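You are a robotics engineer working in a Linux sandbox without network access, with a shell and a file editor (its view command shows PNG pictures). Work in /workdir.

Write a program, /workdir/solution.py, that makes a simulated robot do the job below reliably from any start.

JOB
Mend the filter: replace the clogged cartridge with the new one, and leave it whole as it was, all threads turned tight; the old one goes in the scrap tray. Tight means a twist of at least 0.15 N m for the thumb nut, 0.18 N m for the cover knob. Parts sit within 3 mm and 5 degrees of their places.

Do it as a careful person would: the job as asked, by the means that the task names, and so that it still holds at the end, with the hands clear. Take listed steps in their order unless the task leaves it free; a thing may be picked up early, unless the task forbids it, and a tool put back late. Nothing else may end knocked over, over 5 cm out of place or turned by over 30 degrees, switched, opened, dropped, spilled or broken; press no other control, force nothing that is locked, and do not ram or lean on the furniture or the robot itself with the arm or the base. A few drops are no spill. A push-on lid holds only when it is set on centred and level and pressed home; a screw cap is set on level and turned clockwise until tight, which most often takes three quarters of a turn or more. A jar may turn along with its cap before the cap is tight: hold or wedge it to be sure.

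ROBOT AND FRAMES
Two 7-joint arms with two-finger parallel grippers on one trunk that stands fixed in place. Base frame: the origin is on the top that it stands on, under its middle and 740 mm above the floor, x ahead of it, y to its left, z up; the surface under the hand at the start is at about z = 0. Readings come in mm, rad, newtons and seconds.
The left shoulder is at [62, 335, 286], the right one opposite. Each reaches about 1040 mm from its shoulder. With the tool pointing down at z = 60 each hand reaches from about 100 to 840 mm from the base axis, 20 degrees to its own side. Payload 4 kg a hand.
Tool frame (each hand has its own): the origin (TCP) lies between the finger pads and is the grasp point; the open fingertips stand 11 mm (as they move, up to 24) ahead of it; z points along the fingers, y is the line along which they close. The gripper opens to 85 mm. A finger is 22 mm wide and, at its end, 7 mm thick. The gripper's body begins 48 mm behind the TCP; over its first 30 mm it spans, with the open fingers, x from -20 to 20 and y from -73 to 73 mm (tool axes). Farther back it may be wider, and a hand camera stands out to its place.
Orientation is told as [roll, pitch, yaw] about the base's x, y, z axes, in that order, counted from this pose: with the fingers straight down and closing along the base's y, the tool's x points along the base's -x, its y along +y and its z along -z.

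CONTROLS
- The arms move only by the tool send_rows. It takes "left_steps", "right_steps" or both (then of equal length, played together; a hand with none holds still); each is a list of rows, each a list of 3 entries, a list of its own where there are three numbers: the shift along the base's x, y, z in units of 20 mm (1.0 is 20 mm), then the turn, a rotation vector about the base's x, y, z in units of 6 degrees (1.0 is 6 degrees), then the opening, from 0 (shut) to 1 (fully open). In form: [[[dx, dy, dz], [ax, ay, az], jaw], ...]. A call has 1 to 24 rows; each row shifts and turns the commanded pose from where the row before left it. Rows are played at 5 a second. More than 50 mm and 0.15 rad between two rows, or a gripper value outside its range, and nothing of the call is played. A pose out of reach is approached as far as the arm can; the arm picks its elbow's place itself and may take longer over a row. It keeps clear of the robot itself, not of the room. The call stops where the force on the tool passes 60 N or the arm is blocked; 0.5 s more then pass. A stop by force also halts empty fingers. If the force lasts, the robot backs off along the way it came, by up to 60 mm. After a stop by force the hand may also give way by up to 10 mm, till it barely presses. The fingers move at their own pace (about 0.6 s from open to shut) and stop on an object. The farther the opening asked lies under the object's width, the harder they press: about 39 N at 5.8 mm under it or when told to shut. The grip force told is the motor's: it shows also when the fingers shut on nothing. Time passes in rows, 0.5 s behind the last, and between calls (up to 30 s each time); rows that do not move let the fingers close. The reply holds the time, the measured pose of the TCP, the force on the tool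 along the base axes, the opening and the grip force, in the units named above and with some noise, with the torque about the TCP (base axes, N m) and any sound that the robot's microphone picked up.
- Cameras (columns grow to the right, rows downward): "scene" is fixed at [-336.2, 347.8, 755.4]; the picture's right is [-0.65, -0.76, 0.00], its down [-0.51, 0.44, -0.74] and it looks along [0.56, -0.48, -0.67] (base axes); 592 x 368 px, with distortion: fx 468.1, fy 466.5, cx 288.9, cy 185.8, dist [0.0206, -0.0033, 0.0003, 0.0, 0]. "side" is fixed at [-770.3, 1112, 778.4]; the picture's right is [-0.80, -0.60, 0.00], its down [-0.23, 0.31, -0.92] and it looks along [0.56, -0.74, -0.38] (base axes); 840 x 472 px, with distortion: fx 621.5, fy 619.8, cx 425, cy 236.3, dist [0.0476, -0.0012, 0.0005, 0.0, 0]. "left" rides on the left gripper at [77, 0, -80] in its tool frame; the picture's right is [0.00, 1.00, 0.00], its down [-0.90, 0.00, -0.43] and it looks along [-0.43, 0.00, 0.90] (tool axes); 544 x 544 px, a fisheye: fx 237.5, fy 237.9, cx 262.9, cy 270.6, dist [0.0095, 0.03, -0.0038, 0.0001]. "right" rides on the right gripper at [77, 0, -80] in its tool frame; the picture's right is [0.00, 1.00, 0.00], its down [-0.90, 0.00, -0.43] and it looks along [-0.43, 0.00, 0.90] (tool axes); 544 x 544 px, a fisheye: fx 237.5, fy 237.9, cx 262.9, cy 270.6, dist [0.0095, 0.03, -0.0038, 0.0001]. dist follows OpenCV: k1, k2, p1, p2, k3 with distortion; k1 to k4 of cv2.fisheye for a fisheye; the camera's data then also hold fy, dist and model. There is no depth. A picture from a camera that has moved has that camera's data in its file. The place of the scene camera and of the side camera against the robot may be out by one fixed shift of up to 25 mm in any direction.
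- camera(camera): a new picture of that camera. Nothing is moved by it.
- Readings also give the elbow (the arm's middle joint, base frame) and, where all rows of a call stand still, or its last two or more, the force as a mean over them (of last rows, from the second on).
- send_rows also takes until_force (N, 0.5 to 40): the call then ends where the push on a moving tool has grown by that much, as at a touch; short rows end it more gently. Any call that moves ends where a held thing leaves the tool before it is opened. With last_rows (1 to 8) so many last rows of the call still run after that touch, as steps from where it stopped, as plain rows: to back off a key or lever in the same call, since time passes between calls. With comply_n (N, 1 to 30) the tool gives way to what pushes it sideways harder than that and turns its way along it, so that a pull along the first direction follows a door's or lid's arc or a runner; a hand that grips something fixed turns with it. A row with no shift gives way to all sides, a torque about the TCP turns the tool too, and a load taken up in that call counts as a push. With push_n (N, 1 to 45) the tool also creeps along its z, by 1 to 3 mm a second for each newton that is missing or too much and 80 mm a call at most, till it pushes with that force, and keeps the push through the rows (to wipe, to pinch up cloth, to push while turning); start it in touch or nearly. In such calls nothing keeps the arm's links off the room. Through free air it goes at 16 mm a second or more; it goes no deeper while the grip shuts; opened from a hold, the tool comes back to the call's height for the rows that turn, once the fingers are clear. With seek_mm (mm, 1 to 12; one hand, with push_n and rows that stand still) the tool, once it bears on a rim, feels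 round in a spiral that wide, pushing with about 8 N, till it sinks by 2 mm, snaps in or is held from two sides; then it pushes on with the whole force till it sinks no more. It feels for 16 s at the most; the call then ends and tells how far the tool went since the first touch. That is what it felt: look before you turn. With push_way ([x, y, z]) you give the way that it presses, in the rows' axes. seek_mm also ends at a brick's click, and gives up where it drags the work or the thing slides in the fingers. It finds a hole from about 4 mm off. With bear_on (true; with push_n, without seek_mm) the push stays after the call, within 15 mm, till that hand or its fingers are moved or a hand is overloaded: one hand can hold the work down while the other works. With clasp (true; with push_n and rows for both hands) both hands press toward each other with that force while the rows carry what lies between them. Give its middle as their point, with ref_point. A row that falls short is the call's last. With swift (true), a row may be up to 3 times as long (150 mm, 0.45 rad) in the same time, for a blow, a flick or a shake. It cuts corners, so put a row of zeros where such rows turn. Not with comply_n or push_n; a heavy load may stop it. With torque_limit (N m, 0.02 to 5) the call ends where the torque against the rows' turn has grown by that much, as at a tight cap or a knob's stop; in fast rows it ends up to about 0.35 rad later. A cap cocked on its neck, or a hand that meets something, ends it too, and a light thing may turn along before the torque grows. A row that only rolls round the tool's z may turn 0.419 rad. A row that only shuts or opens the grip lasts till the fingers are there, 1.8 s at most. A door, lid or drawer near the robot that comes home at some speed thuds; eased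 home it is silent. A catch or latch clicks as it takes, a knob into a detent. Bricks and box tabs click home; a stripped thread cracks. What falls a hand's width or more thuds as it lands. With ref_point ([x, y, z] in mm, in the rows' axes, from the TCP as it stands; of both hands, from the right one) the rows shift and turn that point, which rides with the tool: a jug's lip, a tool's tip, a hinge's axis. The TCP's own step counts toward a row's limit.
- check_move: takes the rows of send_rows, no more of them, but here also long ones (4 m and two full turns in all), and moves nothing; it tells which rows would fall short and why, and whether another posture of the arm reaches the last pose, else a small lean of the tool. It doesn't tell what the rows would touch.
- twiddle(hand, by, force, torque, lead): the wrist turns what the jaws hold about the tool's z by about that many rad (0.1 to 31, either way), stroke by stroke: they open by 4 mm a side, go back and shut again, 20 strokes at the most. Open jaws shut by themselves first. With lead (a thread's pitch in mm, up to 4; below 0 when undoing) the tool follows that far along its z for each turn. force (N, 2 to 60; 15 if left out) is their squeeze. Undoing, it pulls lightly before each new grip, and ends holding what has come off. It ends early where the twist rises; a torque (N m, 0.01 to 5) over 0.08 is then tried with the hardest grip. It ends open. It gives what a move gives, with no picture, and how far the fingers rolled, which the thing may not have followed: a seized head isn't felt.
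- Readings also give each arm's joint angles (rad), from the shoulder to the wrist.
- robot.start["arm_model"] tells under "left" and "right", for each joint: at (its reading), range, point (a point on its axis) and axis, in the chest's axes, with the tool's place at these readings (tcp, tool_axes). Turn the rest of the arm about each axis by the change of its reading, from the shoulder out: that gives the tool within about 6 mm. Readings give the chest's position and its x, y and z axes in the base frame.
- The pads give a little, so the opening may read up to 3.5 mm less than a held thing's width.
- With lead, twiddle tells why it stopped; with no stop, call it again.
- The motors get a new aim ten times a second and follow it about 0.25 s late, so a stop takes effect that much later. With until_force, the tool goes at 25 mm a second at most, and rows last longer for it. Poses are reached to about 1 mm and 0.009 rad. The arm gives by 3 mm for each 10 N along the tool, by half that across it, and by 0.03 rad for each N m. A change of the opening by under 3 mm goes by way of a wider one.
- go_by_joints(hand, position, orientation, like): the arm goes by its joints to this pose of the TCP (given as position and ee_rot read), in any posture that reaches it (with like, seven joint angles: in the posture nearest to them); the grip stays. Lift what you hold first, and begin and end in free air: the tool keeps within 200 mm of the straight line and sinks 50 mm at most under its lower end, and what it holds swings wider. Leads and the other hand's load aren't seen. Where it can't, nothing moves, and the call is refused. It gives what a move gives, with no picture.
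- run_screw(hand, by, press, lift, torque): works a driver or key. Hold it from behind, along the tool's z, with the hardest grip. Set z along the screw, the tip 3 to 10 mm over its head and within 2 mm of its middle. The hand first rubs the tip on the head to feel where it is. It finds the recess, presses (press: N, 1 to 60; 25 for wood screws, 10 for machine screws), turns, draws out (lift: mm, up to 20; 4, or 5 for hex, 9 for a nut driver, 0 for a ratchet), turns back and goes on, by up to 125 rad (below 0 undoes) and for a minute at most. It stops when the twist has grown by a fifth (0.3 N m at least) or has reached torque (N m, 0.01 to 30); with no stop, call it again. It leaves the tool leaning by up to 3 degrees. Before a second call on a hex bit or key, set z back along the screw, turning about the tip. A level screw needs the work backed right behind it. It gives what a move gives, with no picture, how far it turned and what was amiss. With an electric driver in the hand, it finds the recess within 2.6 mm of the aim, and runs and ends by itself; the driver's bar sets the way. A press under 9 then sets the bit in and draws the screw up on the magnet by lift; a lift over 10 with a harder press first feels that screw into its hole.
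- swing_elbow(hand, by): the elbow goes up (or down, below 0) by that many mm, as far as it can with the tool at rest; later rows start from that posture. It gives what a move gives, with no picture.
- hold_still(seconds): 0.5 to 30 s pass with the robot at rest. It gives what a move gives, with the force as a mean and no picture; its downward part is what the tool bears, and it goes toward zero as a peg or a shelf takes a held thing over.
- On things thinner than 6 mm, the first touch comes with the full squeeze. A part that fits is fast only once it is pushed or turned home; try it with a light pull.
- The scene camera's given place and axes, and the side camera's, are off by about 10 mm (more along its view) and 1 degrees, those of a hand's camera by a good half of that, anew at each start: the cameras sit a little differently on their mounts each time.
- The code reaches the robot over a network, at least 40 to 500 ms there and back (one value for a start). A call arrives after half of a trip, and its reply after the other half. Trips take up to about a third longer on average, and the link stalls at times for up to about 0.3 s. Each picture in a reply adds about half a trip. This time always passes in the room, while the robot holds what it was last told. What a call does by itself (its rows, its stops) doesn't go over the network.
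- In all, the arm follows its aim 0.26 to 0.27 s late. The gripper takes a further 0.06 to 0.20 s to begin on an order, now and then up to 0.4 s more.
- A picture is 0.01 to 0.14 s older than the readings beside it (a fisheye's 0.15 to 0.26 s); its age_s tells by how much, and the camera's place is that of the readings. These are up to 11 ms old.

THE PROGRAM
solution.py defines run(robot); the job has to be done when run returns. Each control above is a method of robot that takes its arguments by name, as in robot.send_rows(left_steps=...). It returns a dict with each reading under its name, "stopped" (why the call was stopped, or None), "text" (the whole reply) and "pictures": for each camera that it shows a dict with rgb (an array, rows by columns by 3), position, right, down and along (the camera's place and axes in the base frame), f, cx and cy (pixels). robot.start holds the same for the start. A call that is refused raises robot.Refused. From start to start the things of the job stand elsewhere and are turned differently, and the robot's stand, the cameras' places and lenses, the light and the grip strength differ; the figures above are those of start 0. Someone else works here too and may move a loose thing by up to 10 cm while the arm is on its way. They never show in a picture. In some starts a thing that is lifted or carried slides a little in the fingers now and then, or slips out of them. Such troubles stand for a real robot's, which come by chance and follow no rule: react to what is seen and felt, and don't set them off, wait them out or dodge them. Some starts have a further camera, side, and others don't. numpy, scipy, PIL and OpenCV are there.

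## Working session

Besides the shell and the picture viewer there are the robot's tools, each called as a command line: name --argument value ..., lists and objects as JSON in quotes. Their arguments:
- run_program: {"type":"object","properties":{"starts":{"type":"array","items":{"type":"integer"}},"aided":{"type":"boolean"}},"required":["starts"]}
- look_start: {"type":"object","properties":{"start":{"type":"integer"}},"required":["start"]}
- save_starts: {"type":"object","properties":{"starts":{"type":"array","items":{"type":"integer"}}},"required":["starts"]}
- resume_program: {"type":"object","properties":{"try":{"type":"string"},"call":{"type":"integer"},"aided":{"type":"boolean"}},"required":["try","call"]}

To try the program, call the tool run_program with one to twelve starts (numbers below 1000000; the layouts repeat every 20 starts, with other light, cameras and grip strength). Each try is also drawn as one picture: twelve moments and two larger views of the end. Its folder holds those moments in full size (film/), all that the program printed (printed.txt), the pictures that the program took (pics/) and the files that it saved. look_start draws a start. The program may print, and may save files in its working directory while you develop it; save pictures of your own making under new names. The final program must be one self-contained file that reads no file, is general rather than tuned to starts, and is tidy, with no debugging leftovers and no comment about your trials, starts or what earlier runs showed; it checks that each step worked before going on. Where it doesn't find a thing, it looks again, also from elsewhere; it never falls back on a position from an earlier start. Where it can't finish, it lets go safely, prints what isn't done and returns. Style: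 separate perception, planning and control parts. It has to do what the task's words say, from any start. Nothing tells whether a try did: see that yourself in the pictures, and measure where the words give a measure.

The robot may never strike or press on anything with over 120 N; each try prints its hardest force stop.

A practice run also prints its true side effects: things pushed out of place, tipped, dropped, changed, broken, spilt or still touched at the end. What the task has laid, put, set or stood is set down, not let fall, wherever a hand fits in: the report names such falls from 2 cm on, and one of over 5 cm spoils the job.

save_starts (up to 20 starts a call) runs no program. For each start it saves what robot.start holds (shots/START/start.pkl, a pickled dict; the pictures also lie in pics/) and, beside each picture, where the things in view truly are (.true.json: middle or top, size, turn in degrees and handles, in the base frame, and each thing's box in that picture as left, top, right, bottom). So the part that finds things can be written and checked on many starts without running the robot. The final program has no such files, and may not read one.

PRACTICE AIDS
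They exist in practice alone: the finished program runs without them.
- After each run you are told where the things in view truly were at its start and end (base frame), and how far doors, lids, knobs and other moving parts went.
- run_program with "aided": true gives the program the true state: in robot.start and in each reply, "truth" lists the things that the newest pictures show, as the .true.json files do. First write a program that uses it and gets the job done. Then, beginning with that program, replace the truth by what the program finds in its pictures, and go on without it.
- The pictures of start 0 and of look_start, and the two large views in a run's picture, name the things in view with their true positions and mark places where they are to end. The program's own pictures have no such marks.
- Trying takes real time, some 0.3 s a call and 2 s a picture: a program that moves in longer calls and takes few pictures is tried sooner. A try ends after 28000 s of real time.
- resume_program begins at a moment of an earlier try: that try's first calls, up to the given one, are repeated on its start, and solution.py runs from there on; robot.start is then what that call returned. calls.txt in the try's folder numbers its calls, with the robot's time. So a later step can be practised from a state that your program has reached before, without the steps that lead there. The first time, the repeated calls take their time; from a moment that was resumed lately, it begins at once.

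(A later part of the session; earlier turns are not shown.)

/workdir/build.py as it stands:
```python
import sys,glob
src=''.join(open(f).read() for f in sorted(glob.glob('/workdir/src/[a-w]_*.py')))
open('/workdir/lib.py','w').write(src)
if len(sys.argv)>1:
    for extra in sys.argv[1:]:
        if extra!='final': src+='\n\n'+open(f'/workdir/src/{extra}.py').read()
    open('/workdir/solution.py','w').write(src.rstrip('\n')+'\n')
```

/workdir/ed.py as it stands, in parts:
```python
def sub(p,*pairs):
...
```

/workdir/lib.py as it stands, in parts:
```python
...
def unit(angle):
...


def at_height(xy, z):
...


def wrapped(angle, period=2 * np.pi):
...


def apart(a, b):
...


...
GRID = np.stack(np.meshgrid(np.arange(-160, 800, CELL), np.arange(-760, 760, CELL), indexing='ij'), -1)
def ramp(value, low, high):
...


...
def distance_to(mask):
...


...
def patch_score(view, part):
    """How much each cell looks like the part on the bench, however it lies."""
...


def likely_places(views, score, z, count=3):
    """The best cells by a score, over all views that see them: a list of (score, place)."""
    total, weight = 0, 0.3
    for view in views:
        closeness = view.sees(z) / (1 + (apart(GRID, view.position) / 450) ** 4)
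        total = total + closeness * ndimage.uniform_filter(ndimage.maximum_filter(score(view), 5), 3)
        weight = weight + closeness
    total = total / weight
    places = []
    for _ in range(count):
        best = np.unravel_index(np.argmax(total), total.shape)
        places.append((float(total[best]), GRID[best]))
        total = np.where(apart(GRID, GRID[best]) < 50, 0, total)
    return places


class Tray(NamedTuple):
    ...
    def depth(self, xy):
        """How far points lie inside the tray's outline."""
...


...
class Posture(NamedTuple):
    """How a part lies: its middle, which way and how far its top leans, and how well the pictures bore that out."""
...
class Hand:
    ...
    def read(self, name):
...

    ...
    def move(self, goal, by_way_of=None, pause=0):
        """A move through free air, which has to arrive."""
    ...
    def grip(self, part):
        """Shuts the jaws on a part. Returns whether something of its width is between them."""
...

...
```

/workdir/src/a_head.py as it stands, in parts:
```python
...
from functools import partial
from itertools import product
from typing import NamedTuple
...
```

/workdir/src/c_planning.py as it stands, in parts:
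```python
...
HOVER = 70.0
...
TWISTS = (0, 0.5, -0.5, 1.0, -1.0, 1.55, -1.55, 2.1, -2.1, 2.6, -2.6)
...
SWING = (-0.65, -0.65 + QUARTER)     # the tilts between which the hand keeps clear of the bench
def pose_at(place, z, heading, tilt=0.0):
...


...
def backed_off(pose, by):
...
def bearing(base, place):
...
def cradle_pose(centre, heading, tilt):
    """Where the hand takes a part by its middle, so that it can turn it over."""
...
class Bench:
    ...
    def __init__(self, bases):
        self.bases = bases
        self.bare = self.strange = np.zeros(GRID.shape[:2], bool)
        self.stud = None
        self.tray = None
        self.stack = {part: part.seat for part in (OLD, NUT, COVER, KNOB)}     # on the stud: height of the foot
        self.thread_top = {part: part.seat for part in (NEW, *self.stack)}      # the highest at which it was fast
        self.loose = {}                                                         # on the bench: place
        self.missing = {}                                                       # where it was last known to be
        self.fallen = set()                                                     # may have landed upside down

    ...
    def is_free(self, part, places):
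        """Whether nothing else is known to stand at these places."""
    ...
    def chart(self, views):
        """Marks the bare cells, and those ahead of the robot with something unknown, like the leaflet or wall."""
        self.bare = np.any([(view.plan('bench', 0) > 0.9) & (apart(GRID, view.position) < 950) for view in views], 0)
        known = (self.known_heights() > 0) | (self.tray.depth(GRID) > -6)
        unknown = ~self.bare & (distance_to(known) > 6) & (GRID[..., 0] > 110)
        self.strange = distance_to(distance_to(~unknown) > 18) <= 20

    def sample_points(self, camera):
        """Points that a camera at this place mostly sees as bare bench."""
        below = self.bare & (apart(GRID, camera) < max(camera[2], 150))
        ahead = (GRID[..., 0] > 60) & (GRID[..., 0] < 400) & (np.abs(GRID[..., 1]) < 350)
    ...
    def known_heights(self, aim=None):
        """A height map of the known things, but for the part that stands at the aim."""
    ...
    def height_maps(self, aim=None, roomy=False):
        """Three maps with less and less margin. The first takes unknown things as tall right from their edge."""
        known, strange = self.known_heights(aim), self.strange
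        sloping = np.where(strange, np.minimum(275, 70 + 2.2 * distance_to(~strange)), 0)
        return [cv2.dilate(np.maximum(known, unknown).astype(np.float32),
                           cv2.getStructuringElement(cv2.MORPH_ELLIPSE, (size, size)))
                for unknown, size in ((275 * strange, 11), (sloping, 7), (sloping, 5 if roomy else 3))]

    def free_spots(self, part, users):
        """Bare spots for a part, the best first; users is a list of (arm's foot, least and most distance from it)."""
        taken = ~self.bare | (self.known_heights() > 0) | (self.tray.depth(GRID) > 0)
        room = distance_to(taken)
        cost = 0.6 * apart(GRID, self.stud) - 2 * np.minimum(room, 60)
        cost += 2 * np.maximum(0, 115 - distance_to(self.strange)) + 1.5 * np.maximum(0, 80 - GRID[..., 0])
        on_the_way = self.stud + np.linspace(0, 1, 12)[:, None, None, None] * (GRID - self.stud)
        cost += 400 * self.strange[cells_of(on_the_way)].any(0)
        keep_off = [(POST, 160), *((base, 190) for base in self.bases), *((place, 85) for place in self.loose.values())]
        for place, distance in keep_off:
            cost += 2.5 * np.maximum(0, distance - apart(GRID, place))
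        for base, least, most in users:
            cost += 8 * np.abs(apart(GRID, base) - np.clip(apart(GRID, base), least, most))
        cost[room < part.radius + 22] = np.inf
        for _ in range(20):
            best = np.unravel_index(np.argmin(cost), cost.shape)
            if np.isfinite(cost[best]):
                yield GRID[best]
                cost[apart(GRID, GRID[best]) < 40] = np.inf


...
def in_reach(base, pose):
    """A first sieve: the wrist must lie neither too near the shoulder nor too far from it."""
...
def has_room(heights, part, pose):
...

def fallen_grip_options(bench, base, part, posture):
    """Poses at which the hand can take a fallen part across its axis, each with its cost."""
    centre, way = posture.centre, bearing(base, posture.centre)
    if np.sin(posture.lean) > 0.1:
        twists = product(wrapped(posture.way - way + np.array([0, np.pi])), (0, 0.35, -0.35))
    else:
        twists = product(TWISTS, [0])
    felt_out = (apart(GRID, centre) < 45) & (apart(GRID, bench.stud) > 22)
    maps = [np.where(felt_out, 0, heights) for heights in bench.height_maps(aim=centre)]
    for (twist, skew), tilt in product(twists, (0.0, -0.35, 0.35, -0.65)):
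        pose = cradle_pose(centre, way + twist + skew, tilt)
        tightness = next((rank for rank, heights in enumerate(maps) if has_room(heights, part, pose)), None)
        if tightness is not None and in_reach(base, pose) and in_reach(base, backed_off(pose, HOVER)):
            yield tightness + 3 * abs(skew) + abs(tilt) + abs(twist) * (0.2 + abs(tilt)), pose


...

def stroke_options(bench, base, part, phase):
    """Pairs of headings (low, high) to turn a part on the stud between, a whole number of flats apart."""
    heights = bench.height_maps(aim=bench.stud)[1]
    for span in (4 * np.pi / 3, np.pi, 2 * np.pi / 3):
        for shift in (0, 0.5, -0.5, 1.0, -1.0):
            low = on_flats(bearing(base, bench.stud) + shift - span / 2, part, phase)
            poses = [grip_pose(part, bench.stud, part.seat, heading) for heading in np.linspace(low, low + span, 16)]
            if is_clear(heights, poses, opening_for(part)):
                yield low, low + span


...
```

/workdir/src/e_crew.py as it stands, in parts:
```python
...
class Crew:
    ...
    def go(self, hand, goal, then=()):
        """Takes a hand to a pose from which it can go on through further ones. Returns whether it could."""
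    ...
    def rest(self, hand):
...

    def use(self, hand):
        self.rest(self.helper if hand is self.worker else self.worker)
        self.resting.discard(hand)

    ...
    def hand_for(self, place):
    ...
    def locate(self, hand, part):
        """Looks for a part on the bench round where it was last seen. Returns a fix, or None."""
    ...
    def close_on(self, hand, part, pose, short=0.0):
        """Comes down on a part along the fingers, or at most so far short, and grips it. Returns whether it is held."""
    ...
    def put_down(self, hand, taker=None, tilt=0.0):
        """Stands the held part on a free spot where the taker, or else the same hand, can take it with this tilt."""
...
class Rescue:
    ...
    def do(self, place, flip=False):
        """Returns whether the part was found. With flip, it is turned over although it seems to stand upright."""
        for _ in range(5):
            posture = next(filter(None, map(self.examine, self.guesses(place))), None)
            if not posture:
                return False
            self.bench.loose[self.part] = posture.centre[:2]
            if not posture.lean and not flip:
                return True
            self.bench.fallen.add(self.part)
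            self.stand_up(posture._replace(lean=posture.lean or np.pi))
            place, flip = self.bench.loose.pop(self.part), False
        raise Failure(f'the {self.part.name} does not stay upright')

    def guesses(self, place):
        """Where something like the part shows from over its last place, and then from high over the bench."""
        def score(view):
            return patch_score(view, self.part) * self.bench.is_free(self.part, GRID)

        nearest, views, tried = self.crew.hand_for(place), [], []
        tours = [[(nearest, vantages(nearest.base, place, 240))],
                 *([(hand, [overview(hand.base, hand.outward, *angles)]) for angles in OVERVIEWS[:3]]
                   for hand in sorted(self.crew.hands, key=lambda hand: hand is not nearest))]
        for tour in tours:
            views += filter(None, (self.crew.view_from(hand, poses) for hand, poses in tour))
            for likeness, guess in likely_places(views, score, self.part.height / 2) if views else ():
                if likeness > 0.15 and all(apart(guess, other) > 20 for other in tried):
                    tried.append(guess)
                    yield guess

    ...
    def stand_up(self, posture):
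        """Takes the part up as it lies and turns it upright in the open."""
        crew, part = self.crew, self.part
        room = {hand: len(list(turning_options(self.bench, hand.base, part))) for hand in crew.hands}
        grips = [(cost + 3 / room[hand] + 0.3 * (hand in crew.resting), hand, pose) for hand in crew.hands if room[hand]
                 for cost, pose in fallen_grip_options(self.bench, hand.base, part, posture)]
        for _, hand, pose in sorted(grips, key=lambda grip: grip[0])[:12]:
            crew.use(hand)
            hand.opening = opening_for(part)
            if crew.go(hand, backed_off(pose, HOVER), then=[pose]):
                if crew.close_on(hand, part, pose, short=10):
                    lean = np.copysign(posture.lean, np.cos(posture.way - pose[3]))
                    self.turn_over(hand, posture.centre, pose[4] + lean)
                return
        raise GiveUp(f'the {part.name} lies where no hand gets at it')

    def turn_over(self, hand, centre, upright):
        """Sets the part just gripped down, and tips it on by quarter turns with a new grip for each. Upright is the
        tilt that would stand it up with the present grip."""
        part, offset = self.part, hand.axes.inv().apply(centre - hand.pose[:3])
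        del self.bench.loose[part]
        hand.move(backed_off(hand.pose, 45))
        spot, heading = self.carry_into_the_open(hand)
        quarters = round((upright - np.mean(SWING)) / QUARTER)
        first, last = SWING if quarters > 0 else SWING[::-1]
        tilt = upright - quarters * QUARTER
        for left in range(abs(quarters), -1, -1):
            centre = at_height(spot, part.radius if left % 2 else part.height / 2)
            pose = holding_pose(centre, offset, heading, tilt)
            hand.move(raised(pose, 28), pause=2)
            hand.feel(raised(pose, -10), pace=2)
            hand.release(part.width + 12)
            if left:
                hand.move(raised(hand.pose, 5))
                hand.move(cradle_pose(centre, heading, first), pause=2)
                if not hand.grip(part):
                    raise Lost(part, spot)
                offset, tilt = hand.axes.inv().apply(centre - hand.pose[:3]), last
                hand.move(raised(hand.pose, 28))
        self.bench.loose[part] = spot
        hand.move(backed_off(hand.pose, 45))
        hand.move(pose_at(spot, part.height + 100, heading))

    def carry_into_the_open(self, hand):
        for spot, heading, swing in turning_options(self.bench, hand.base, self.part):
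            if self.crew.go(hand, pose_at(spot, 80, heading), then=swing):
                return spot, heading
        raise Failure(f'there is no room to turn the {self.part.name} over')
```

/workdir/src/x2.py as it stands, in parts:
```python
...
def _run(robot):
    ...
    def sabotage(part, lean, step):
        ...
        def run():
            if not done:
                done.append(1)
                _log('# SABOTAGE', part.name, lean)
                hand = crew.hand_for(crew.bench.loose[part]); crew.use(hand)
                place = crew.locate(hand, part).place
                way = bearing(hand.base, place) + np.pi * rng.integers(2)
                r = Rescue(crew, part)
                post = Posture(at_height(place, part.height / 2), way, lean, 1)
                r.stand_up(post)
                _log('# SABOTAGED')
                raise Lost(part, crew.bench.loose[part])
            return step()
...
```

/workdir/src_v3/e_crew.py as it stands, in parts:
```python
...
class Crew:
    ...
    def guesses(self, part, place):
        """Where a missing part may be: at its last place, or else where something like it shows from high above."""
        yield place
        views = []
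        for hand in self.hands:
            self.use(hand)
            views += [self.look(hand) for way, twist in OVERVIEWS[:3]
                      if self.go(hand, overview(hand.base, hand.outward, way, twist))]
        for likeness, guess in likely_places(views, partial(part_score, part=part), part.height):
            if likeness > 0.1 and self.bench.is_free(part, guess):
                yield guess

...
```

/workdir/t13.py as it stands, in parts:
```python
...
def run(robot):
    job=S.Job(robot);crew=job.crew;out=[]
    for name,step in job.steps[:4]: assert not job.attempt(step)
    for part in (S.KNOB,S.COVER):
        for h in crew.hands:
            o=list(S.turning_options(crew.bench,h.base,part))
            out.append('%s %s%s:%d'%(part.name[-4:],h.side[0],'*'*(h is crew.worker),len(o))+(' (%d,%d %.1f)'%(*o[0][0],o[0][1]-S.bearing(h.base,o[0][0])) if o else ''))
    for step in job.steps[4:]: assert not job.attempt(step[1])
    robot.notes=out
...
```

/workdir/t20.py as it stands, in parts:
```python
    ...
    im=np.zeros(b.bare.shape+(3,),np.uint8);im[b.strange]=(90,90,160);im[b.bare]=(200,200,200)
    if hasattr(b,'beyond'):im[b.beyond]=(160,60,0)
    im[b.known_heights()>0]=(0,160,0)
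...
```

```bash
cd /workdir && python3 - <<'E'
from ed import sub
sub('c_planning.py',
("self.bare = self.strange = np.zeros(GRID.shape[:2], bool)","self.bare = self.strange = self.wall = np.zeros(GRID.shape[:2], bool)"),
('''        """Marks the bare cells, and those ahead of the robot with something unknown, like the leaflet or wall."""''',
 '''        """Marks the bare cells, those ahead of the robot with something unknown, like the leaflet, and as wall all
        that lies near or behind the bench's far edge."""'''),
("""        self.strange = distance_to(distance_to(~unknown) > 18) <= 20
""","""        self.strange = distance_to(distance_to(~unknown) > 18) <= 20
        corners = cv2.convexHull(cv2.findNonZero(ndimage.binary_opening(self.bare, iterations=4).astype(np.uint8)))
        top = cv2.fillConvexPoly(np.zeros(self.bare.shape, np.uint8), corners, 1) > 0
        self.wall = distance_to(np.maximum.accumulate(top) & ~top & (GRID[..., 0] > 250)) < 25
"""),
("known, strange = self.known_heights(aim), self.strange","known, strange = np.maximum(self.known_heights(aim), 1000 * self.wall), self.strange"),
(("def fallen_grip_options(","def stroke_options("),'''def suits_arm(bench, base, pose):
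    """Whether a pose is in reach with the elbow off the wall. A tilt to one side swings the elbow out about twice
    as far as the wrist."""
    wrist = backed_off(pose, 310)
    elbow = base + min(apart(base, wrist), 390) * unit(2 * bearing(base, wrist) - bearing(base, pose))
    return (in_reach(base, pose) and in_reach(base, backed_off(pose, HOVER))
            and not bench.wall[apart(GRID, elbow) < 60].any())


def fallen_grip_options(bench, base, part, posture):
    """Poses at which the hand can take a fallen part across its axis, each with its cost."""
    centre, way = posture.centre, bearing(base, posture.centre)
    if np.sin(posture.lean) > 0.1:
        twists = product(wrapped(posture.way - way + np.array([0, np.pi])), (0, 0.35, -0.35))
    else:
        twists = product(TWISTS, [0])
    felt_out = (apart(GRID, centre) < 45) & (apart(GRID, bench.stud) > 22) & ~bench.wall
    maps = [np.where(felt_out, 0, heights) for heights in bench.height_maps(aim=centre)]
    for (twist, skew), tilt in product(twists, (0.0, -0.35, 0.35, -0.65)):
        pose = cradle_pose(centre, way + twist + skew, tilt)
        tightness = next((rank for rank, heights in enumerate(maps) if has_room(heights, part, pose)), None)
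        if tightness is not None and suits_arm(bench, base, pose):
            yield tightness + 3 * abs(skew) + 1.5 * abs(tilt) + 0.2 * abs(twist), pose


def turning_options(bench, base, part):
    """Free spots and headings at which the hand can swing through all its tilts, with the poses on the way.
    It swings sideways, so that the wrist never comes in line with the forearm."""
    heights = bench.height_maps()[1]
    for spot, twist in product(bench.free_spots(part, [(base, 340, 540)]), (1.6, -1.6, 1.95, -1.95, 1.3, -1.3)):
        heading = bearing(base, spot) + twist
        poses = [cradle_pose(at_height(spot, part.height / 2), heading, tilt) for tilt in np.linspace(*SWING, 5)]
        if spot[0] > 100 and all(suits_arm(bench, base, pose) and has_room(heights, part, pose) for pose in poses):
            yield spot, heading, [backed_off(poses[0], 45), *poses[::2], backed_off(poses[-1], 45)]


'''))
sub('e_crew.py',
("""        def score(view):
            return patch_score(view, self.part) * self.bench.is_free(self.part, GRID)

""","""        def score(view):
            return patch_score(view, self.part) * likely

        likely = (self.bench.is_free(self.part, GRID) & (distance_to(~self.bench.strange) < 25)
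                  & (self.bench.tray.depth(GRID) < 0)) * (1 - 0.5 * ramp(apart(GRID, place), 50, 300))
"""),
("if likeness > 0.15 and","if likeness > 0.1 and"))
E
python3 build.py; sed -i "s/if hasattr(b,'beyond'):im\[b.beyond\]/if 1:im[b.wall]/" t20.py; python3 t20.py;  OMP_NUM_THREADS=1 timeout 570 python3 t13.py $(seq 20 39)
```

```text
20 ok [] t=819 calls=429 pics=36 maxz=125 high=9 cpu=24 knob l*:37 (316,104 1.9) knob r:9 (328,16 -1.9) over l*:47 (332,64 1.9) over r:13 (328,16 -1.9)
21 ok [] t=811 calls=426 pics=36 maxz=125 high=8 cpu=22 knob l:22 (512,460 -1.6) knob r*:0 over l:25 (512,460 -1.6) over r*:0
22 ok [] t=845 calls=436 pics=39 maxz=210 high=12 cpu=28 knob l:29 (320,-28 1.6) knob r*:51 (296,-64 1.6) over l:36 (320,-28 1.6) over r*:58 (320,-28 1.9)
23 ok [] t=819 calls=423 pics=36 maxz=125 high=7 cpu=26 knob l*:8 (320,-28 1.3) knob r:22 (396,-384 1.6) over l*:19 (320,-28 1.6) over r:40 (252,-8 -1.6)
24 ok [] t=802 calls=421 pics=36 maxz=125 high=9 cpu=18 knob l:1 (548,424 -1.9) knob r*:0 over l:8 (460,376 -1.9) over r*:0
25 ok [] t=801 calls=419 pics=36 maxz=125 high=10 cpu=19 knob l*:18 (400,140 -1.6) knob r:3 (120,112 -1.9) over l*:43 (396,60 1.3) over r:9 (120,112 -1.9)
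26 ok [] t=808 calls=418 pics=36 maxz=125 high=10 cpu=23 knob l:8 (408,468 -1.9) knob r*:0 over l:26 (384,436 -1.9) over r*:0
27 ok [] t=843 calls=434 pics=39 maxz=217 high=16 cpu=27 knob l:16 (504,208 -1.9) knob r*:0 over l:35 (464,220 -1.6) over r*:0
28 ok [] t=845 calls=443 pics=39 maxz=174 high=14 cpu=24 knob l:15 (364,104 -1.3) knob r*:0 over l:25 (364,104 1.6) over r*:0
29 ok [] t=835 calls=440 pics=39 maxz=125 high=10 cpu=23 knob l:6 (376,464 -1.6) knob r*:0 over l:8 (208,-172 1.6) over r*:0
30 ok [] t=803 calls=420 pics=36 maxz=125 high=12 cpu=24 knob l:31 (124,-104 1.6) knob r*:25 (340,-124 2.0) over l:31 (124,-104 -1.3) over r*:30 (340,-124 2.0)
31 ok [] t=823 calls=426 pics=36 maxz=186 high=10 cpu=24 knob l:5 (452,260 -1.9) knob r*:0 over l:9 (400,340 -1.6) over r*:0
32 ok [] t=795 calls=418 pics=36 maxz=125 high=7 cpu=24 knob l*:18 (356,0 -1.3) knob r:5 (316,44 2.0) over l*:36 (356,0 -1.3) over r:20 (316,44 2.0)
33 ok [] t=809 calls=426 pics=36 maxz=125 high=10 cpu=20 knob l:3 (444,552 -1.9) knob r*:0 over l:7 (468,520 -1.6) over r*:0
34 ok [] t=848 calls=443 pics=39 maxz=125 high=11 cpu=23 knob l:7 (164,-116 1.6) knob r*:2 (396,-264 2.0) over l:8 (164,-116 1.6) over r*:3 (396,-264 2.0)
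35 ok [] t=847 calls=439 pics=39 maxz=189 high=18 cpu=30 knob l:22 (464,272 -1.9) knob r*:0 over l:31 (444,308 -1.6) over r*:0
36 ok [] t=817 calls=422 pics=36 maxz=189 high=13 cpu=23 knob l*:0 knob r:21 (400,-332 1.6) over l*:0 over r:28 (400,-292 1.6)
37 ok [] t=811 calls=426 pics=36 maxz=125 high=10 cpu=20 knob l:3 (556,536 -1.6) knob r*:0 over l:6 (548,496 -1.6) over r*:0
38 ok [] t=816 calls=426 pics=36 maxz=125 high=13 cpu=20 knob l*:0 knob r:0 over l*:0 over r:2 (400,-356 -1.3)
39 ok [] t=804 calls=423 pics=36 maxz=125 high=7 cpu=23 knob l:18 (380,452 1.6) knob r*:0 over l:38 (380,452 1.6) over r*:0
```

View /workdir/v/a.png

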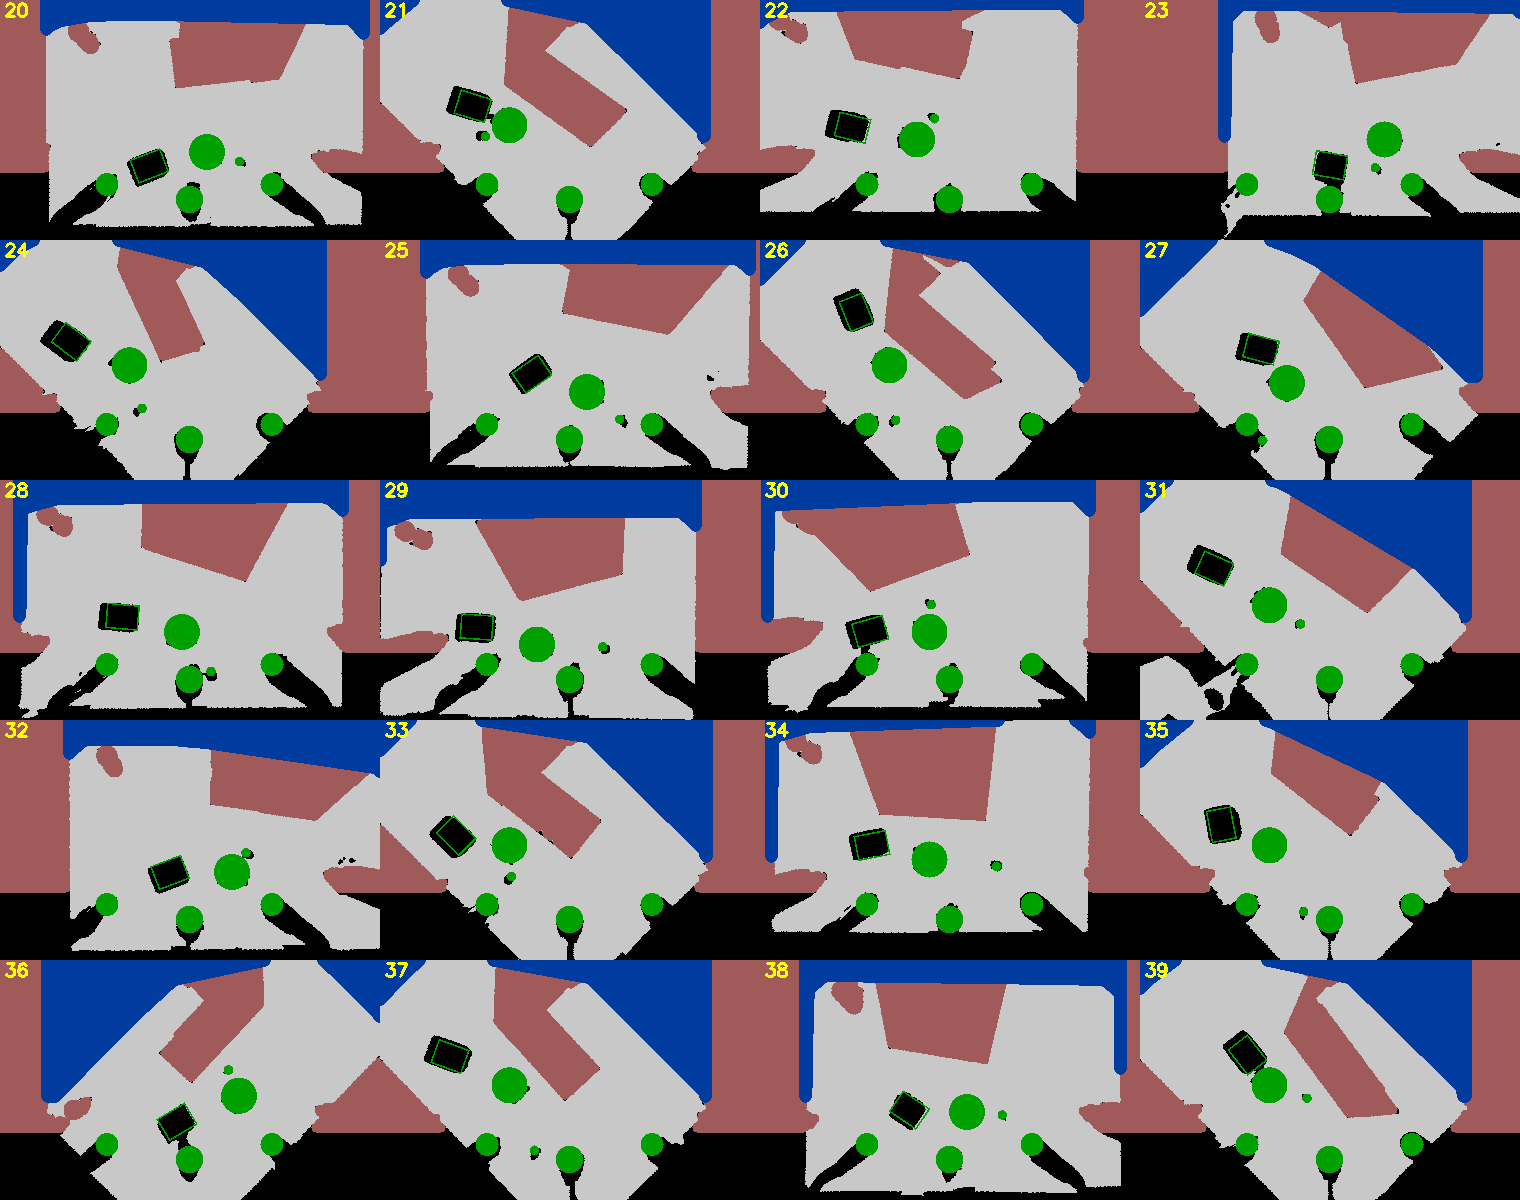

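```bash
cd /workdir && python3 - <<'E'
from ed import sub
sub('c_planning.py',
("    def free_spots(self, part, users):","    def free_spots(self, part, users, count=20):"),
("        for _ in range(20):\n            best = np.unravel_index(np.argmin(cost)","        for _ in range(count):\n            best = np.unravel_index(np.argmin(cost)"),
("""    It swings sideways, so that the wrist never comes in line with the forearm.\"\"\"
    heights = bench.height_maps()[1]
    for spot, twist in product(bench.free_spots(part, [(base, 340, 540)]), (1.6, -1.6, 1.95, -1.95, 1.3, -1.3)):
""","""    It swings across the arm or right along it: between these, the elbow would fling round as the wrist straightens.\"\"\"
    heights = bench.height_maps()[1]
    spots = bench.free_spots(part, [(base, 340, 540)], count=60)
    for spot, twist in product(spots, (1.6, -1.6, 1.95, -1.95, 1.3, -1.3, 2.25, -2.25, 0)):
"""))
sub('e_crew.py',
("""        room = {hand: len(list(turning_options(self.bench, hand.base, part))) for hand in crew.hands}
        grips = [(cost + 3 / room[hand] + 0.3 * (hand in crew.resting), hand, pose) for hand in crew.hands if room[hand]
""","""        room = {hand: len(list(turning_options(self.bench, hand.base, part))) for hand in crew.hands}
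        grips = [(cost + 5 / (1 + room[hand]) + 0.3 * (hand in crew.resting), hand, pose) for hand in crew.hands
"""),
("""                if crew.close_on(hand, part, pose, short=10):
                    lean = np.copysign(posture.lean, np.cos(posture.way - pose[3]))
                    self.turn_over(hand, posture.centre, pose[4] + lean)
                return
""","""                if crew.close_on(hand, part, pose, short=10):
                    self.carry_into_the_open(hand, posture)
                return
"""),
(("    def turn_over(","        quarters = round("),'''    def carry_into_the_open(self, hand, posture):
        """Takes the part just gripped to where it can be turned over, or else to where the other hand can take it."""
        part, offset = self.part, hand.axes.inv().apply(posture.centre - hand.pose[:3])
        upright = hand.pose[4] + np.copysign(posture.lean, np.cos(posture.way - hand.pose[3]))
        del self.bench.loose[part]
        hand.move(backed_off(hand.pose, 45))
        for spot, heading, swing in islice(turning_options(self.bench, hand.base, part), 16):
            if self.crew.go(hand, pose_at(spot, 80, heading), then=swing):
                self.turn_over(hand, spot, offset, upright)
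                return
        self.crew.put_down(hand, taker=self.crew.partner(hand))

    def turn_over(self, hand, spot, offset, upright):
        """Sets the held part down, and tips it on by quarter turns with a new grip for each. The offset is its middle
        in the tool's axes, and upright is the tilt that would stand it up with the present grip."""
        part, heading = self.part, hand.pose[3]
'''),
(("    def carry_into_the_open(self, hand):",None),""),
("""    def use(self, hand):
        self.rest(self.helper if hand is self.worker else self.worker)
""","""    def partner(self, hand):
        return self.helper if hand is self.worker else self.worker

    def use(self, hand):
        self.rest(self.partner(hand))
"""))
sub('a_head.py',("import product","import islice, product"))
E
python3 build.py; sed -i "s/for part in (S.KNOB,S.COVER):/for part in (S.KNOB,):/; s/o=list(S.turning_options(crew.bench,h.base,part))/k=crew.bench.loose.pop(part);o=list(S.turning_options(crew.bench,h.base,part));crew.bench.loose[part]=k/; /for step in job.steps\[4:\]/d" t13.py;  OMP_NUM_THREADS=1 timeout 570 python3 t13.py $(seq 20 39) | cut -d' ' -f1,2,9-
```

```text
20 ok cpu=26 knob l*:91 (332,64 2.2) knob r:28 (324,8 -1.9)
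21 ok cpu=21 knob l:55 (512,460 -1.6) knob r*:0
22 ok cpu=37 knob l:115 (320,-28 1.6) knob r*:119 (296,-64 1.6)
23 ok cpu=34 knob l*:23 (240,-60 -1.6) knob r:104 (336,-16 2.2)
24 ok cpu=26 knob l:44 (500,360 -2.2) knob r*:0
25 ok cpu=28 knob l*:78 (396,60 2.2) knob r:3 (120,108 -1.9)
26 ok cpu=24 knob l:31 (368,476 -2.2) knob r*:0
27 ok cpu=27 knob l:70 (196,-20 -1.3) knob r*:0
28 ok cpu=27 knob l:48 (340,64 2.2) knob r*:2 (340,64 -2.2)
29 ok cpu=24 knob l:51 (376,464 -1.6) knob r*:1 (296,-140 -1.6)
30 ok cpu=27 knob l:42 (212,-112 1.6) knob r*:78 (340,-124 2.0)
31 ok cpu=20 knob l:21 (528,312 -2.2) knob r*:1 (128,44 -2.2)
32 ok cpu=27 knob l*:98 (368,-20 -1.3) knob r:19 (340,-136 -2.2)
33 ok cpu=20 knob l:34 (476,480 -2.2) knob r*:0
34 ok cpu=24 knob l:10 (184,-72 1.6) knob r*:13 (396,-264 2.0)
35 ok cpu=25 knob l:73 (464,272 -1.9) knob r*:2 (148,48 -2.2)
36 ok cpu=24 knob l*:0 knob r:51 (400,-332 1.6)
37 ok cpu=20 knob l:25 (556,536 -1.6) knob r*:0
38 ok cpu=18 knob l*:0 knob r:7 (396,-276 2.2)
39 ok cpu=20 knob l:70 (380,452 1.6) knob r*:0
```

```bash
cd /workdir && python3 - <<'E'
from ed import sub
sub('e_crew.py',
("""            self.stand_up(posture._replace(lean=posture.lean or np.pi))
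            place, flip = self.bench.loose.pop(self.part), False
""","""            flip &= not self.stand_up(posture._replace(lean=posture.lean or np.pi))
            place = self.bench.loose.pop(self.part)
"""),
('''"""Takes the part up as it lies and turns it upright in the open."""''','''"""Takes the part up as it lies and turns it upright in the open. Returns whether it got so far."""'''),
("""                if crew.close_on(hand, part, pose, short=10):
                    self.carry_into_the_open(hand, posture)
                return
""","""                return crew.close_on(hand, part, pose, short=10) and self.carry_into_the_open(hand, posture)
"""),
("""                self.turn_over(hand, spot, offset, upright)
                return
        self.crew.put_down(hand, taker=self.crew.partner(hand))
""","""                self.turn_over(hand, spot, offset, upright)
                return True
        self.crew.put_down(hand, taker=self.crew.partner(hand))
        return False
"""))
s=open('src/x2.py').read()
s=s.replace("""                r.stand_up(post)
""","""                if not r.stand_up(post):
                    hand = crew.hand_for(crew.bench.loose[part]); crew.use(hand)
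                    place = crew.locate(crew.helper, part).place
                    r.stand_up(Posture(at_height(place, part.height / 2), bearing(crew.helper.base, place) + np.pi * rng.integers(2), lean, 1))
""")
open('src/x2.py','w').write(s)
E
python3 build.py dev x2 && python3 -c "import solution"
```

```text
(no output)
```

run_program --starts '[65,66,69,73,75,76,78,63,62,67]' --aided true

```text
start 65: the program ran to its end; ended at 1302 s after 635 calls; force stops 0; side effects: none; picture: runs/026_start65/film.png
truly, at the start (base frame, mm): new cartridge middle [81.0, -201.0, 16.0], turned 129.0 degrees; filter cover middle [190.0, -70.0, 67.0], turned -90.0 degrees; thumb nut middle [190.0, -70.0, 80.0], turned -90.0 degrees; cover knob middle [190.0, -70.0, 108.0], turned -90.0 degrees; clogged cartridge middle [190.0, -70.0, 58.0], turned -90.0 degrees; vac scrap top [261.0, 150.0, 4.0], turned -55.0 degrees; filter leaflet middle [551.0, -196.0, 133.0], turned -101.0 degrees; scrap tray middle [261.0, 150.0, 18.0], turned -55.0 degrees
truly, at the end (base frame, mm): new cartridge middle [190.0, -69.0, 58.0], turned -153.0 degrees; filter cover middle [190.0, -69.0, 66.0], turned -82.0 degrees; thumb nut middle [190.0, -70.0, 80.0], turned 135.0 degrees; cover knob middle [190.0, -70.0, 108.0], turned 85.0 degrees; clogged cartridge middle [263.0, 151.0, 20.0], turned 29.0 degrees; vac scrap top [261.0, 150.0, 4.0], turned -55.0 degrees; scrap tray middle [261.0, 150.0, 18.0], turned -55.0 degrees
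returned at t=1302 calls=635 pics=54 cpu=101; 279:the new cartridge was lost; 457:the cover was lost

start 66: the program ran to its end; ended at 652 s after 306 calls; force stops 0; side effects: none; picture: runs/026_start66/film.png
truly, at the start (base frame, mm): new cartridge middle [77.0, 215.0, 16.0], turned -95.0 degrees; filter cover middle [297.0, 240.0, 67.0], turned -135.0 degrees; thumb nut middle [297.0, 240.0, 80.0], turned -135.0 degrees; cover knob middle [297.0, 240.0, 108.0], turned -135.0 degrees; clogged cartridge middle [297.0, 240.0, 58.0], turned -135.0 degrees; vac scrap top [509.0, 373.0, 4.0], turned -158.0 degrees; filter leaflet middle [367.0, 36.0, 133.0], turned -130.0 degrees; scrap tray middle [509.0, 373.0, 18.0], turned -158.0 degrees
truly, at the end (base frame, mm): new cartridge middle [296.0, 240.0, 58.0], turned 5.0 degrees; filter cover middle [135.0, 100.0, 31.0], turned -151.0 degrees; thumb nut middle [187.0, 256.0, 6.0], turned -117.0 degrees; cover knob middle [188.0, 169.0, 11.0], turned -14.0 degrees; clogged cartridge middle [510.0, 371.0, 20.0], turned 136.0 degrees; vac scrap top [509.0, 373.0, 4.0], turned -158.0 degrees
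Stopped, since the thumb nut lies where no hand gets at it. Not done: put on the thumb nut, put on the cover, put on the cover knob.
returned at t=652 calls=306 pics=29 cpu=31; 268:the right hand did not get where it was sent (out of reach); 273:the right hand did not get where it was sent (out of reach); 301:the thumb nut lies where no hand gets at it

start 69: the program ran to its end; ended at 1498 s after 725 calls; force stops 0; side effects: none; picture: runs/026_start69/film.png
truly, at the start (base frame, mm): new cartridge middle [131.0, -133.0, 16.0], turned -48.0 degrees; filter cover middle [140.0, 130.0, 67.0], turned -90.0 degrees; thumb nut middle [140.0, 130.0, 80.0], turned -90.0 degrees; cover knob middle [140.0, 130.0, 108.0], turned -90.0 degrees; clogged cartridge middle [140.0, 130.0, 58.0], turned -90.0 degrees; vac scrap top [210.0, 371.0, 4.0], turned -94.0 degrees; filter leaflet middle [462.0, 24.0, 133.0], turned -75.0 degrees; thread sealant tin middle [555.0, 590.0, 38.0], turned -76.0 degrees; scrap tray middle [210.0, 371.0, 18.0], turned -94.0 degrees
truly, at the end (base frame, mm): new cartridge middle [140.0, 129.0, 58.0], turned -156.0 degrees; filter cover middle [140.0, 130.0, 67.0], turned -66.0 degrees; thumb nut middle [140.0, 130.0, 80.0], turned 142.0 degrees; cover knob middle [140.0, 130.0, 108.0], turned 72.0 degrees; clogged cartridge middle [211.0, 369.0, 20.0], turned 179.0 degrees; vac scrap top [210.0, 371.0, 4.0], turned -94.0 degrees
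returned at t=1498 calls=725 pics=68 cpu=100; 280:the new cartridge was lost; 462:the cover was lost; 547:the cover does not go over the stud; 592:the cover does not go over the stud

start 73: the program ran to its end; ended at 1618 s after 710 calls; force stops 0; side effects: none; picture: runs/026_start73/film.png
truly, at the start (base frame, mm): new cartridge middle [172.0, 233.0, 16.0], turned 28.0 degrees; filter cover middle [297.0, 240.0, 67.0], turned -135.0 degrees; thumb nut middle [297.0, 240.0, 80.0], turned -135.0 degrees; cover knob middle [297.0, 240.0, 108.0], turned -135.0 degrees; clogged cartridge middle [297.0, 240.0, 58.0], turned -135.0 degrees; vac scrap top [336.0, 453.0, 4.0], turned -135.0 degrees; filter leaflet middle [454.0, 100.0, 133.0], turned -128.0 degrees; scrap tray middle [336.0, 453.0, 18.0], turned -135.0 degrees
truly, at the end (base frame, mm): new cartridge middle [297.0, 240.0, 58.0], turned 76.0 degrees; filter cover middle [297.0, 240.0, 67.0], turned -129.0 degrees; thumb nut middle [297.0, 240.0, 80.0], turned -140.0 degrees; cover knob middle [297.0, 240.0, 108.0], turned 61.0 degrees; clogged cartridge middle [335.0, 454.0, 20.0], turned 156.0 degrees; vac scrap top [336.0, 453.0, 4.0], turned -135.0 degrees
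returned at t=1618 calls=710 pics=64 cpu=109; 301:the new cartridge was lost; 516:the cover was lost

start 75: the program ran to its end; ended at 1414 s after 673 calls; force stops 0; side effects: none; picture: runs/026_start75/film.png
truly, at the start (base frame, mm): new cartridge middle [31.0, 103.0, 16.0], turned -90.0 degrees; filter cover middle [297.0, 240.0, 67.0], turned -135.0 degrees; thumb nut middle [297.0, 240.0, 80.0], turned -135.0 degrees; cover knob middle [297.0, 240.0, 108.0], turned -135.0 degrees; clogged cartridge middle [297.0, 240.0, 58.0], turned -135.0 degrees; vac scrap top [379.0, 433.0, 4.0], turned -169.0 degrees; filter leaflet middle [539.0, 18.0, 133.0], turned -128.0 degrees; scrap tray middle [379.0, 433.0, 18.0], turned -169.0 degrees
truly, at the end (base frame, mm): new cartridge middle [298.0, 240.0, 58.0], turned -89.0 degrees; filter cover middle [298.0, 240.0, 67.0], turned 70.0 degrees; thumb nut middle [297.0, 240.0, 80.0], turned -173.0 degrees; cover knob middle [297.0, 240.0, 108.0], turned -14.0 degrees; clogged cartridge middle [381.0, 434.0, 20.0], turned -7.0 degrees; vac scrap top [379.0, 433.0, 4.0], turned -169.0 degrees
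returned at t=1414 calls=673 pics=60 cpu=101; 404:the cover was lost; 561:the cover knob was lost

start 76: the program ran to its end; ended at 813 s after 447 calls; force stops 0; side effects: none; picture: runs/026_start76/film.png
truly, at the start (base frame, mm): new cartridge middle [358.0, -156.0, 16.0], turned -94.0 degrees; filter cover middle [255.0, -198.0, 67.0], turned -45.0 degrees; thumb nut middle [255.0, -198.0, 80.0], turned -45.0 degrees; cover knob middle [255.0, -198.0, 108.0], turned -45.0 degrees; clogged cartridge middle [255.0, -198.0, 58.0], turned -45.0 degrees; vac scrap top [151.0, 50.0, 4.0], turned -59.0 degrees; filter leaflet middle [523.0, -93.0, 133.0], turned -44.0 degrees; scrap tray middle [151.0, 50.0, 18.0], turned -59.0 degrees
truly, at the end (base frame, mm): new cartridge middle [254.0, -197.0, 58.0], turned 171.0 degrees; filter cover middle [107.0, -144.0, 31.0], turned -55.0 degrees; thumb nut middle [324.0, -131.0, 6.0], turned 57.0 degrees; cover knob middle [175.0, -92.0, 11.0], turned 133.0 degrees; clogged cartridge middle [153.0, 51.0, 20.0], turned 41.0 degrees; vac scrap top [151.0, 50.0, 4.0], turned -59.0 degrees; thread sealant tin middle [223.0, 421.0, 38.0], turned -31.0 degrees
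Stopped, since the thumb nut is out of reach. Not done: put on the thumb nut, put on the cover, put on the cover knob.
returned at t=813 calls=447 pics=52 cpu=57; 309:the thumb nut was lost; 336:the thumb nut was lost; 397:the thumb nut does not come to bear on the filter; 434:the thumb nut is out of reach; 436:the thumb nut is out of reach; 438:the thumb nut is out of reach

start 78: the program ran to its end; ended at 1502 s after 752 calls; force stops 0; side effects: none; picture: runs/026_start78/film.png
truly, at the start (base frame, mm): new cartridge middle [178.0, -211.0, 16.0], turned -22.0 degrees; filter cover middle [190.0, -70.0, 67.0], turned -90.0 degrees; thumb nut middle [190.0, -70.0, 80.0], turned -90.0 degrees; cover knob middle [190.0, -70.0, 108.0], turned -90.0 degrees; clogged cartridge middle [190.0, -70.0, 58.0], turned -90.0 degrees; vac scrap top [198.0, 160.0, 4.0], turned -124.0 degrees; filter leaflet middle [506.0, 32.0, 133.0], turned -99.0 degrees; scrap tray middle [198.0, 160.0, 18.0], turned -124.0 degrees
truly, at the end (base frame, mm): new cartridge middle [191.0, -70.0, 58.0], turned 113.0 degrees; filter cover middle [189.0, -70.0, 67.0], turned -90.0 degrees; thumb nut middle [190.0, -70.0, 80.0], turned 168.0 degrees; cover knob middle [190.0, -70.0, 108.0], turned -135.0 degrees; clogged cartridge middle [199.0, 159.0, 20.0], turned -23.0 degrees; vac scrap top [198.0, 160.0, 4.0], turned -124.0 degrees; scrap tray middle [198.0, 160.0, 18.0], turned -124.0 degrees
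returned at t=1502 calls=752 pics=65 cpu=113; 310:the thumb nut was lost; 394:the thread of the thumb nut does not catch; 595:the cover knob was lost

start 63: the program ran to its end; ended at 1201 s after 593 calls; force stops 0; side effects: none; picture: runs/026_start63/film.png
truly, at the start (base frame, mm): new cartridge middle [127.0, -183.0, 16.0], turned -140.0 degrees; filter cover middle [240.0, -220.0, 67.0], turned -90.0 degrees; thumb nut middle [240.0, -220.0, 80.0], turned -90.0 degrees; cover knob middle [240.0, -220.0, 108.0], turned -90.0 degrees; clogged cartridge middle [240.0, -220.0, 58.0], turned -90.0 degrees; vac scrap top [137.0, -2.0, 4.0], turned -100.0 degrees; filter leaflet middle [597.0, -278.0, 133.0], turned -78.0 degrees
truly, at the end (base frame, mm): new cartridge middle [240.0, -220.0, 58.0], turned -42.0 degrees; filter cover middle [240.0, -220.0, 67.0], turned 83.0 degrees; thumb nut middle [240.0, -220.0, 80.0], turned 140.0 degrees; cover knob middle [240.0, -220.0, 108.0], turned -135.0 degrees; clogged cartridge middle [137.0, -1.0, 20.0], turned -66.0 degrees; vac scrap top [137.0, -2.0, 4.0], turned -100.0 degrees
returned at t=1201 calls=593 pics=50 cpu=95; 382:the cover was lost; 483:the cover knob was lost

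start 62: the program ran to its end; ended at 1550 s after 765 calls; force stops 0; side effects: none; picture: runs/026_start62/film.png
truly, at the start (base frame, mm): new cartridge middle [323.0, 60.0, 16.0], turned -177.0 degrees; filter cover middle [240.0, 130.0, 67.0], turned -90.0 degrees; thumb nut middle [240.0, 130.0, 80.0], turned -90.0 degrees; cover knob middle [240.0, 130.0, 108.0], turned -90.0 degrees; clogged cartridge middle [240.0, 130.0, 58.0], turned -90.0 degrees; vac scrap top [287.0, 388.0, 4.0], turned -104.0 degrees; filter leaflet middle [608.0, 141.0, 133.0], turned -102.0 degrees; scrap tray middle [287.0, 388.0, 18.0], turned -104.0 degrees; thread sealant tin middle [655.0, 590.0, 38.0], turned -76.0 degrees
truly, at the end (base frame, mm): new cartridge middle [239.0, 131.0, 58.0], turned 71.0 degrees; filter cover middle [240.0, 130.0, 67.0], turned -91.0 degrees; thumb nut middle [240.0, 130.0, 80.0], turned 3.0 degrees; cover knob middle [240.0, 130.0, 108.0], turned 64.0 degrees; clogged cartridge middle [292.0, 388.0, 20.0], turned 62.0 degrees; vac scrap top [287.0, 388.0, 4.0], turned -104.0 degrees
returned at t=1550 calls=765 pics=70 cpu=159; 320:the thumb nut was lost; 416:the thread of the thumb nut does not catch; 620:the cover knob was lost

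start 67: the program ran to its end; ended at 1168 s after 663 calls; force stops 0; side effects: none; picture: runs/026_start67/film.png
truly, at the start (base frame, mm): new cartridge middle [-4.0, 267.0, 16.0], turned 165.0 degrees; filter cover middle [226.0, 170.0, 67.0], turned -135.0 degrees; thumb nut middle [226.0, 170.0, 80.0], turned -135.0 degrees; cover knob middle [226.0, 170.0, 108.0], turned -135.0 degrees; clogged cartridge middle [226.0, 170.0, 58.0], turned -135.0 degrees; vac scrap top [362.0, 274.0, 4.0], turned -105.0 degrees; filter leaflet middle [435.0, -104.0, 133.0], turned -145.0 degrees; scrap tray middle [362.0, 274.0, 18.0], turned -105.0 degrees
truly, at the end (base frame, mm): new cartridge middle [227.0, 170.0, 58.0], turned -9.0 degrees; filter cover middle [226.0, 170.0, 67.0], turned -93.0 degrees; thumb nut middle [226.0, 170.0, 80.0], turned 95.0 degrees; cover knob middle [226.0, 170.0, 108.0], turned -108.0 degrees; clogged cartridge middle [363.0, 274.0, 20.0], turned 160.0 degrees; vac scrap top [362.0, 274.0, 4.0], turned -105.0 degrees; filter leaflet middle [435.0, -104.0, 133.0], turned -145.0 degrees
returned at t=1168 calls=663 pics=55 cpu=82; 432:the cover was lost; 537:the cover knob was lost
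```

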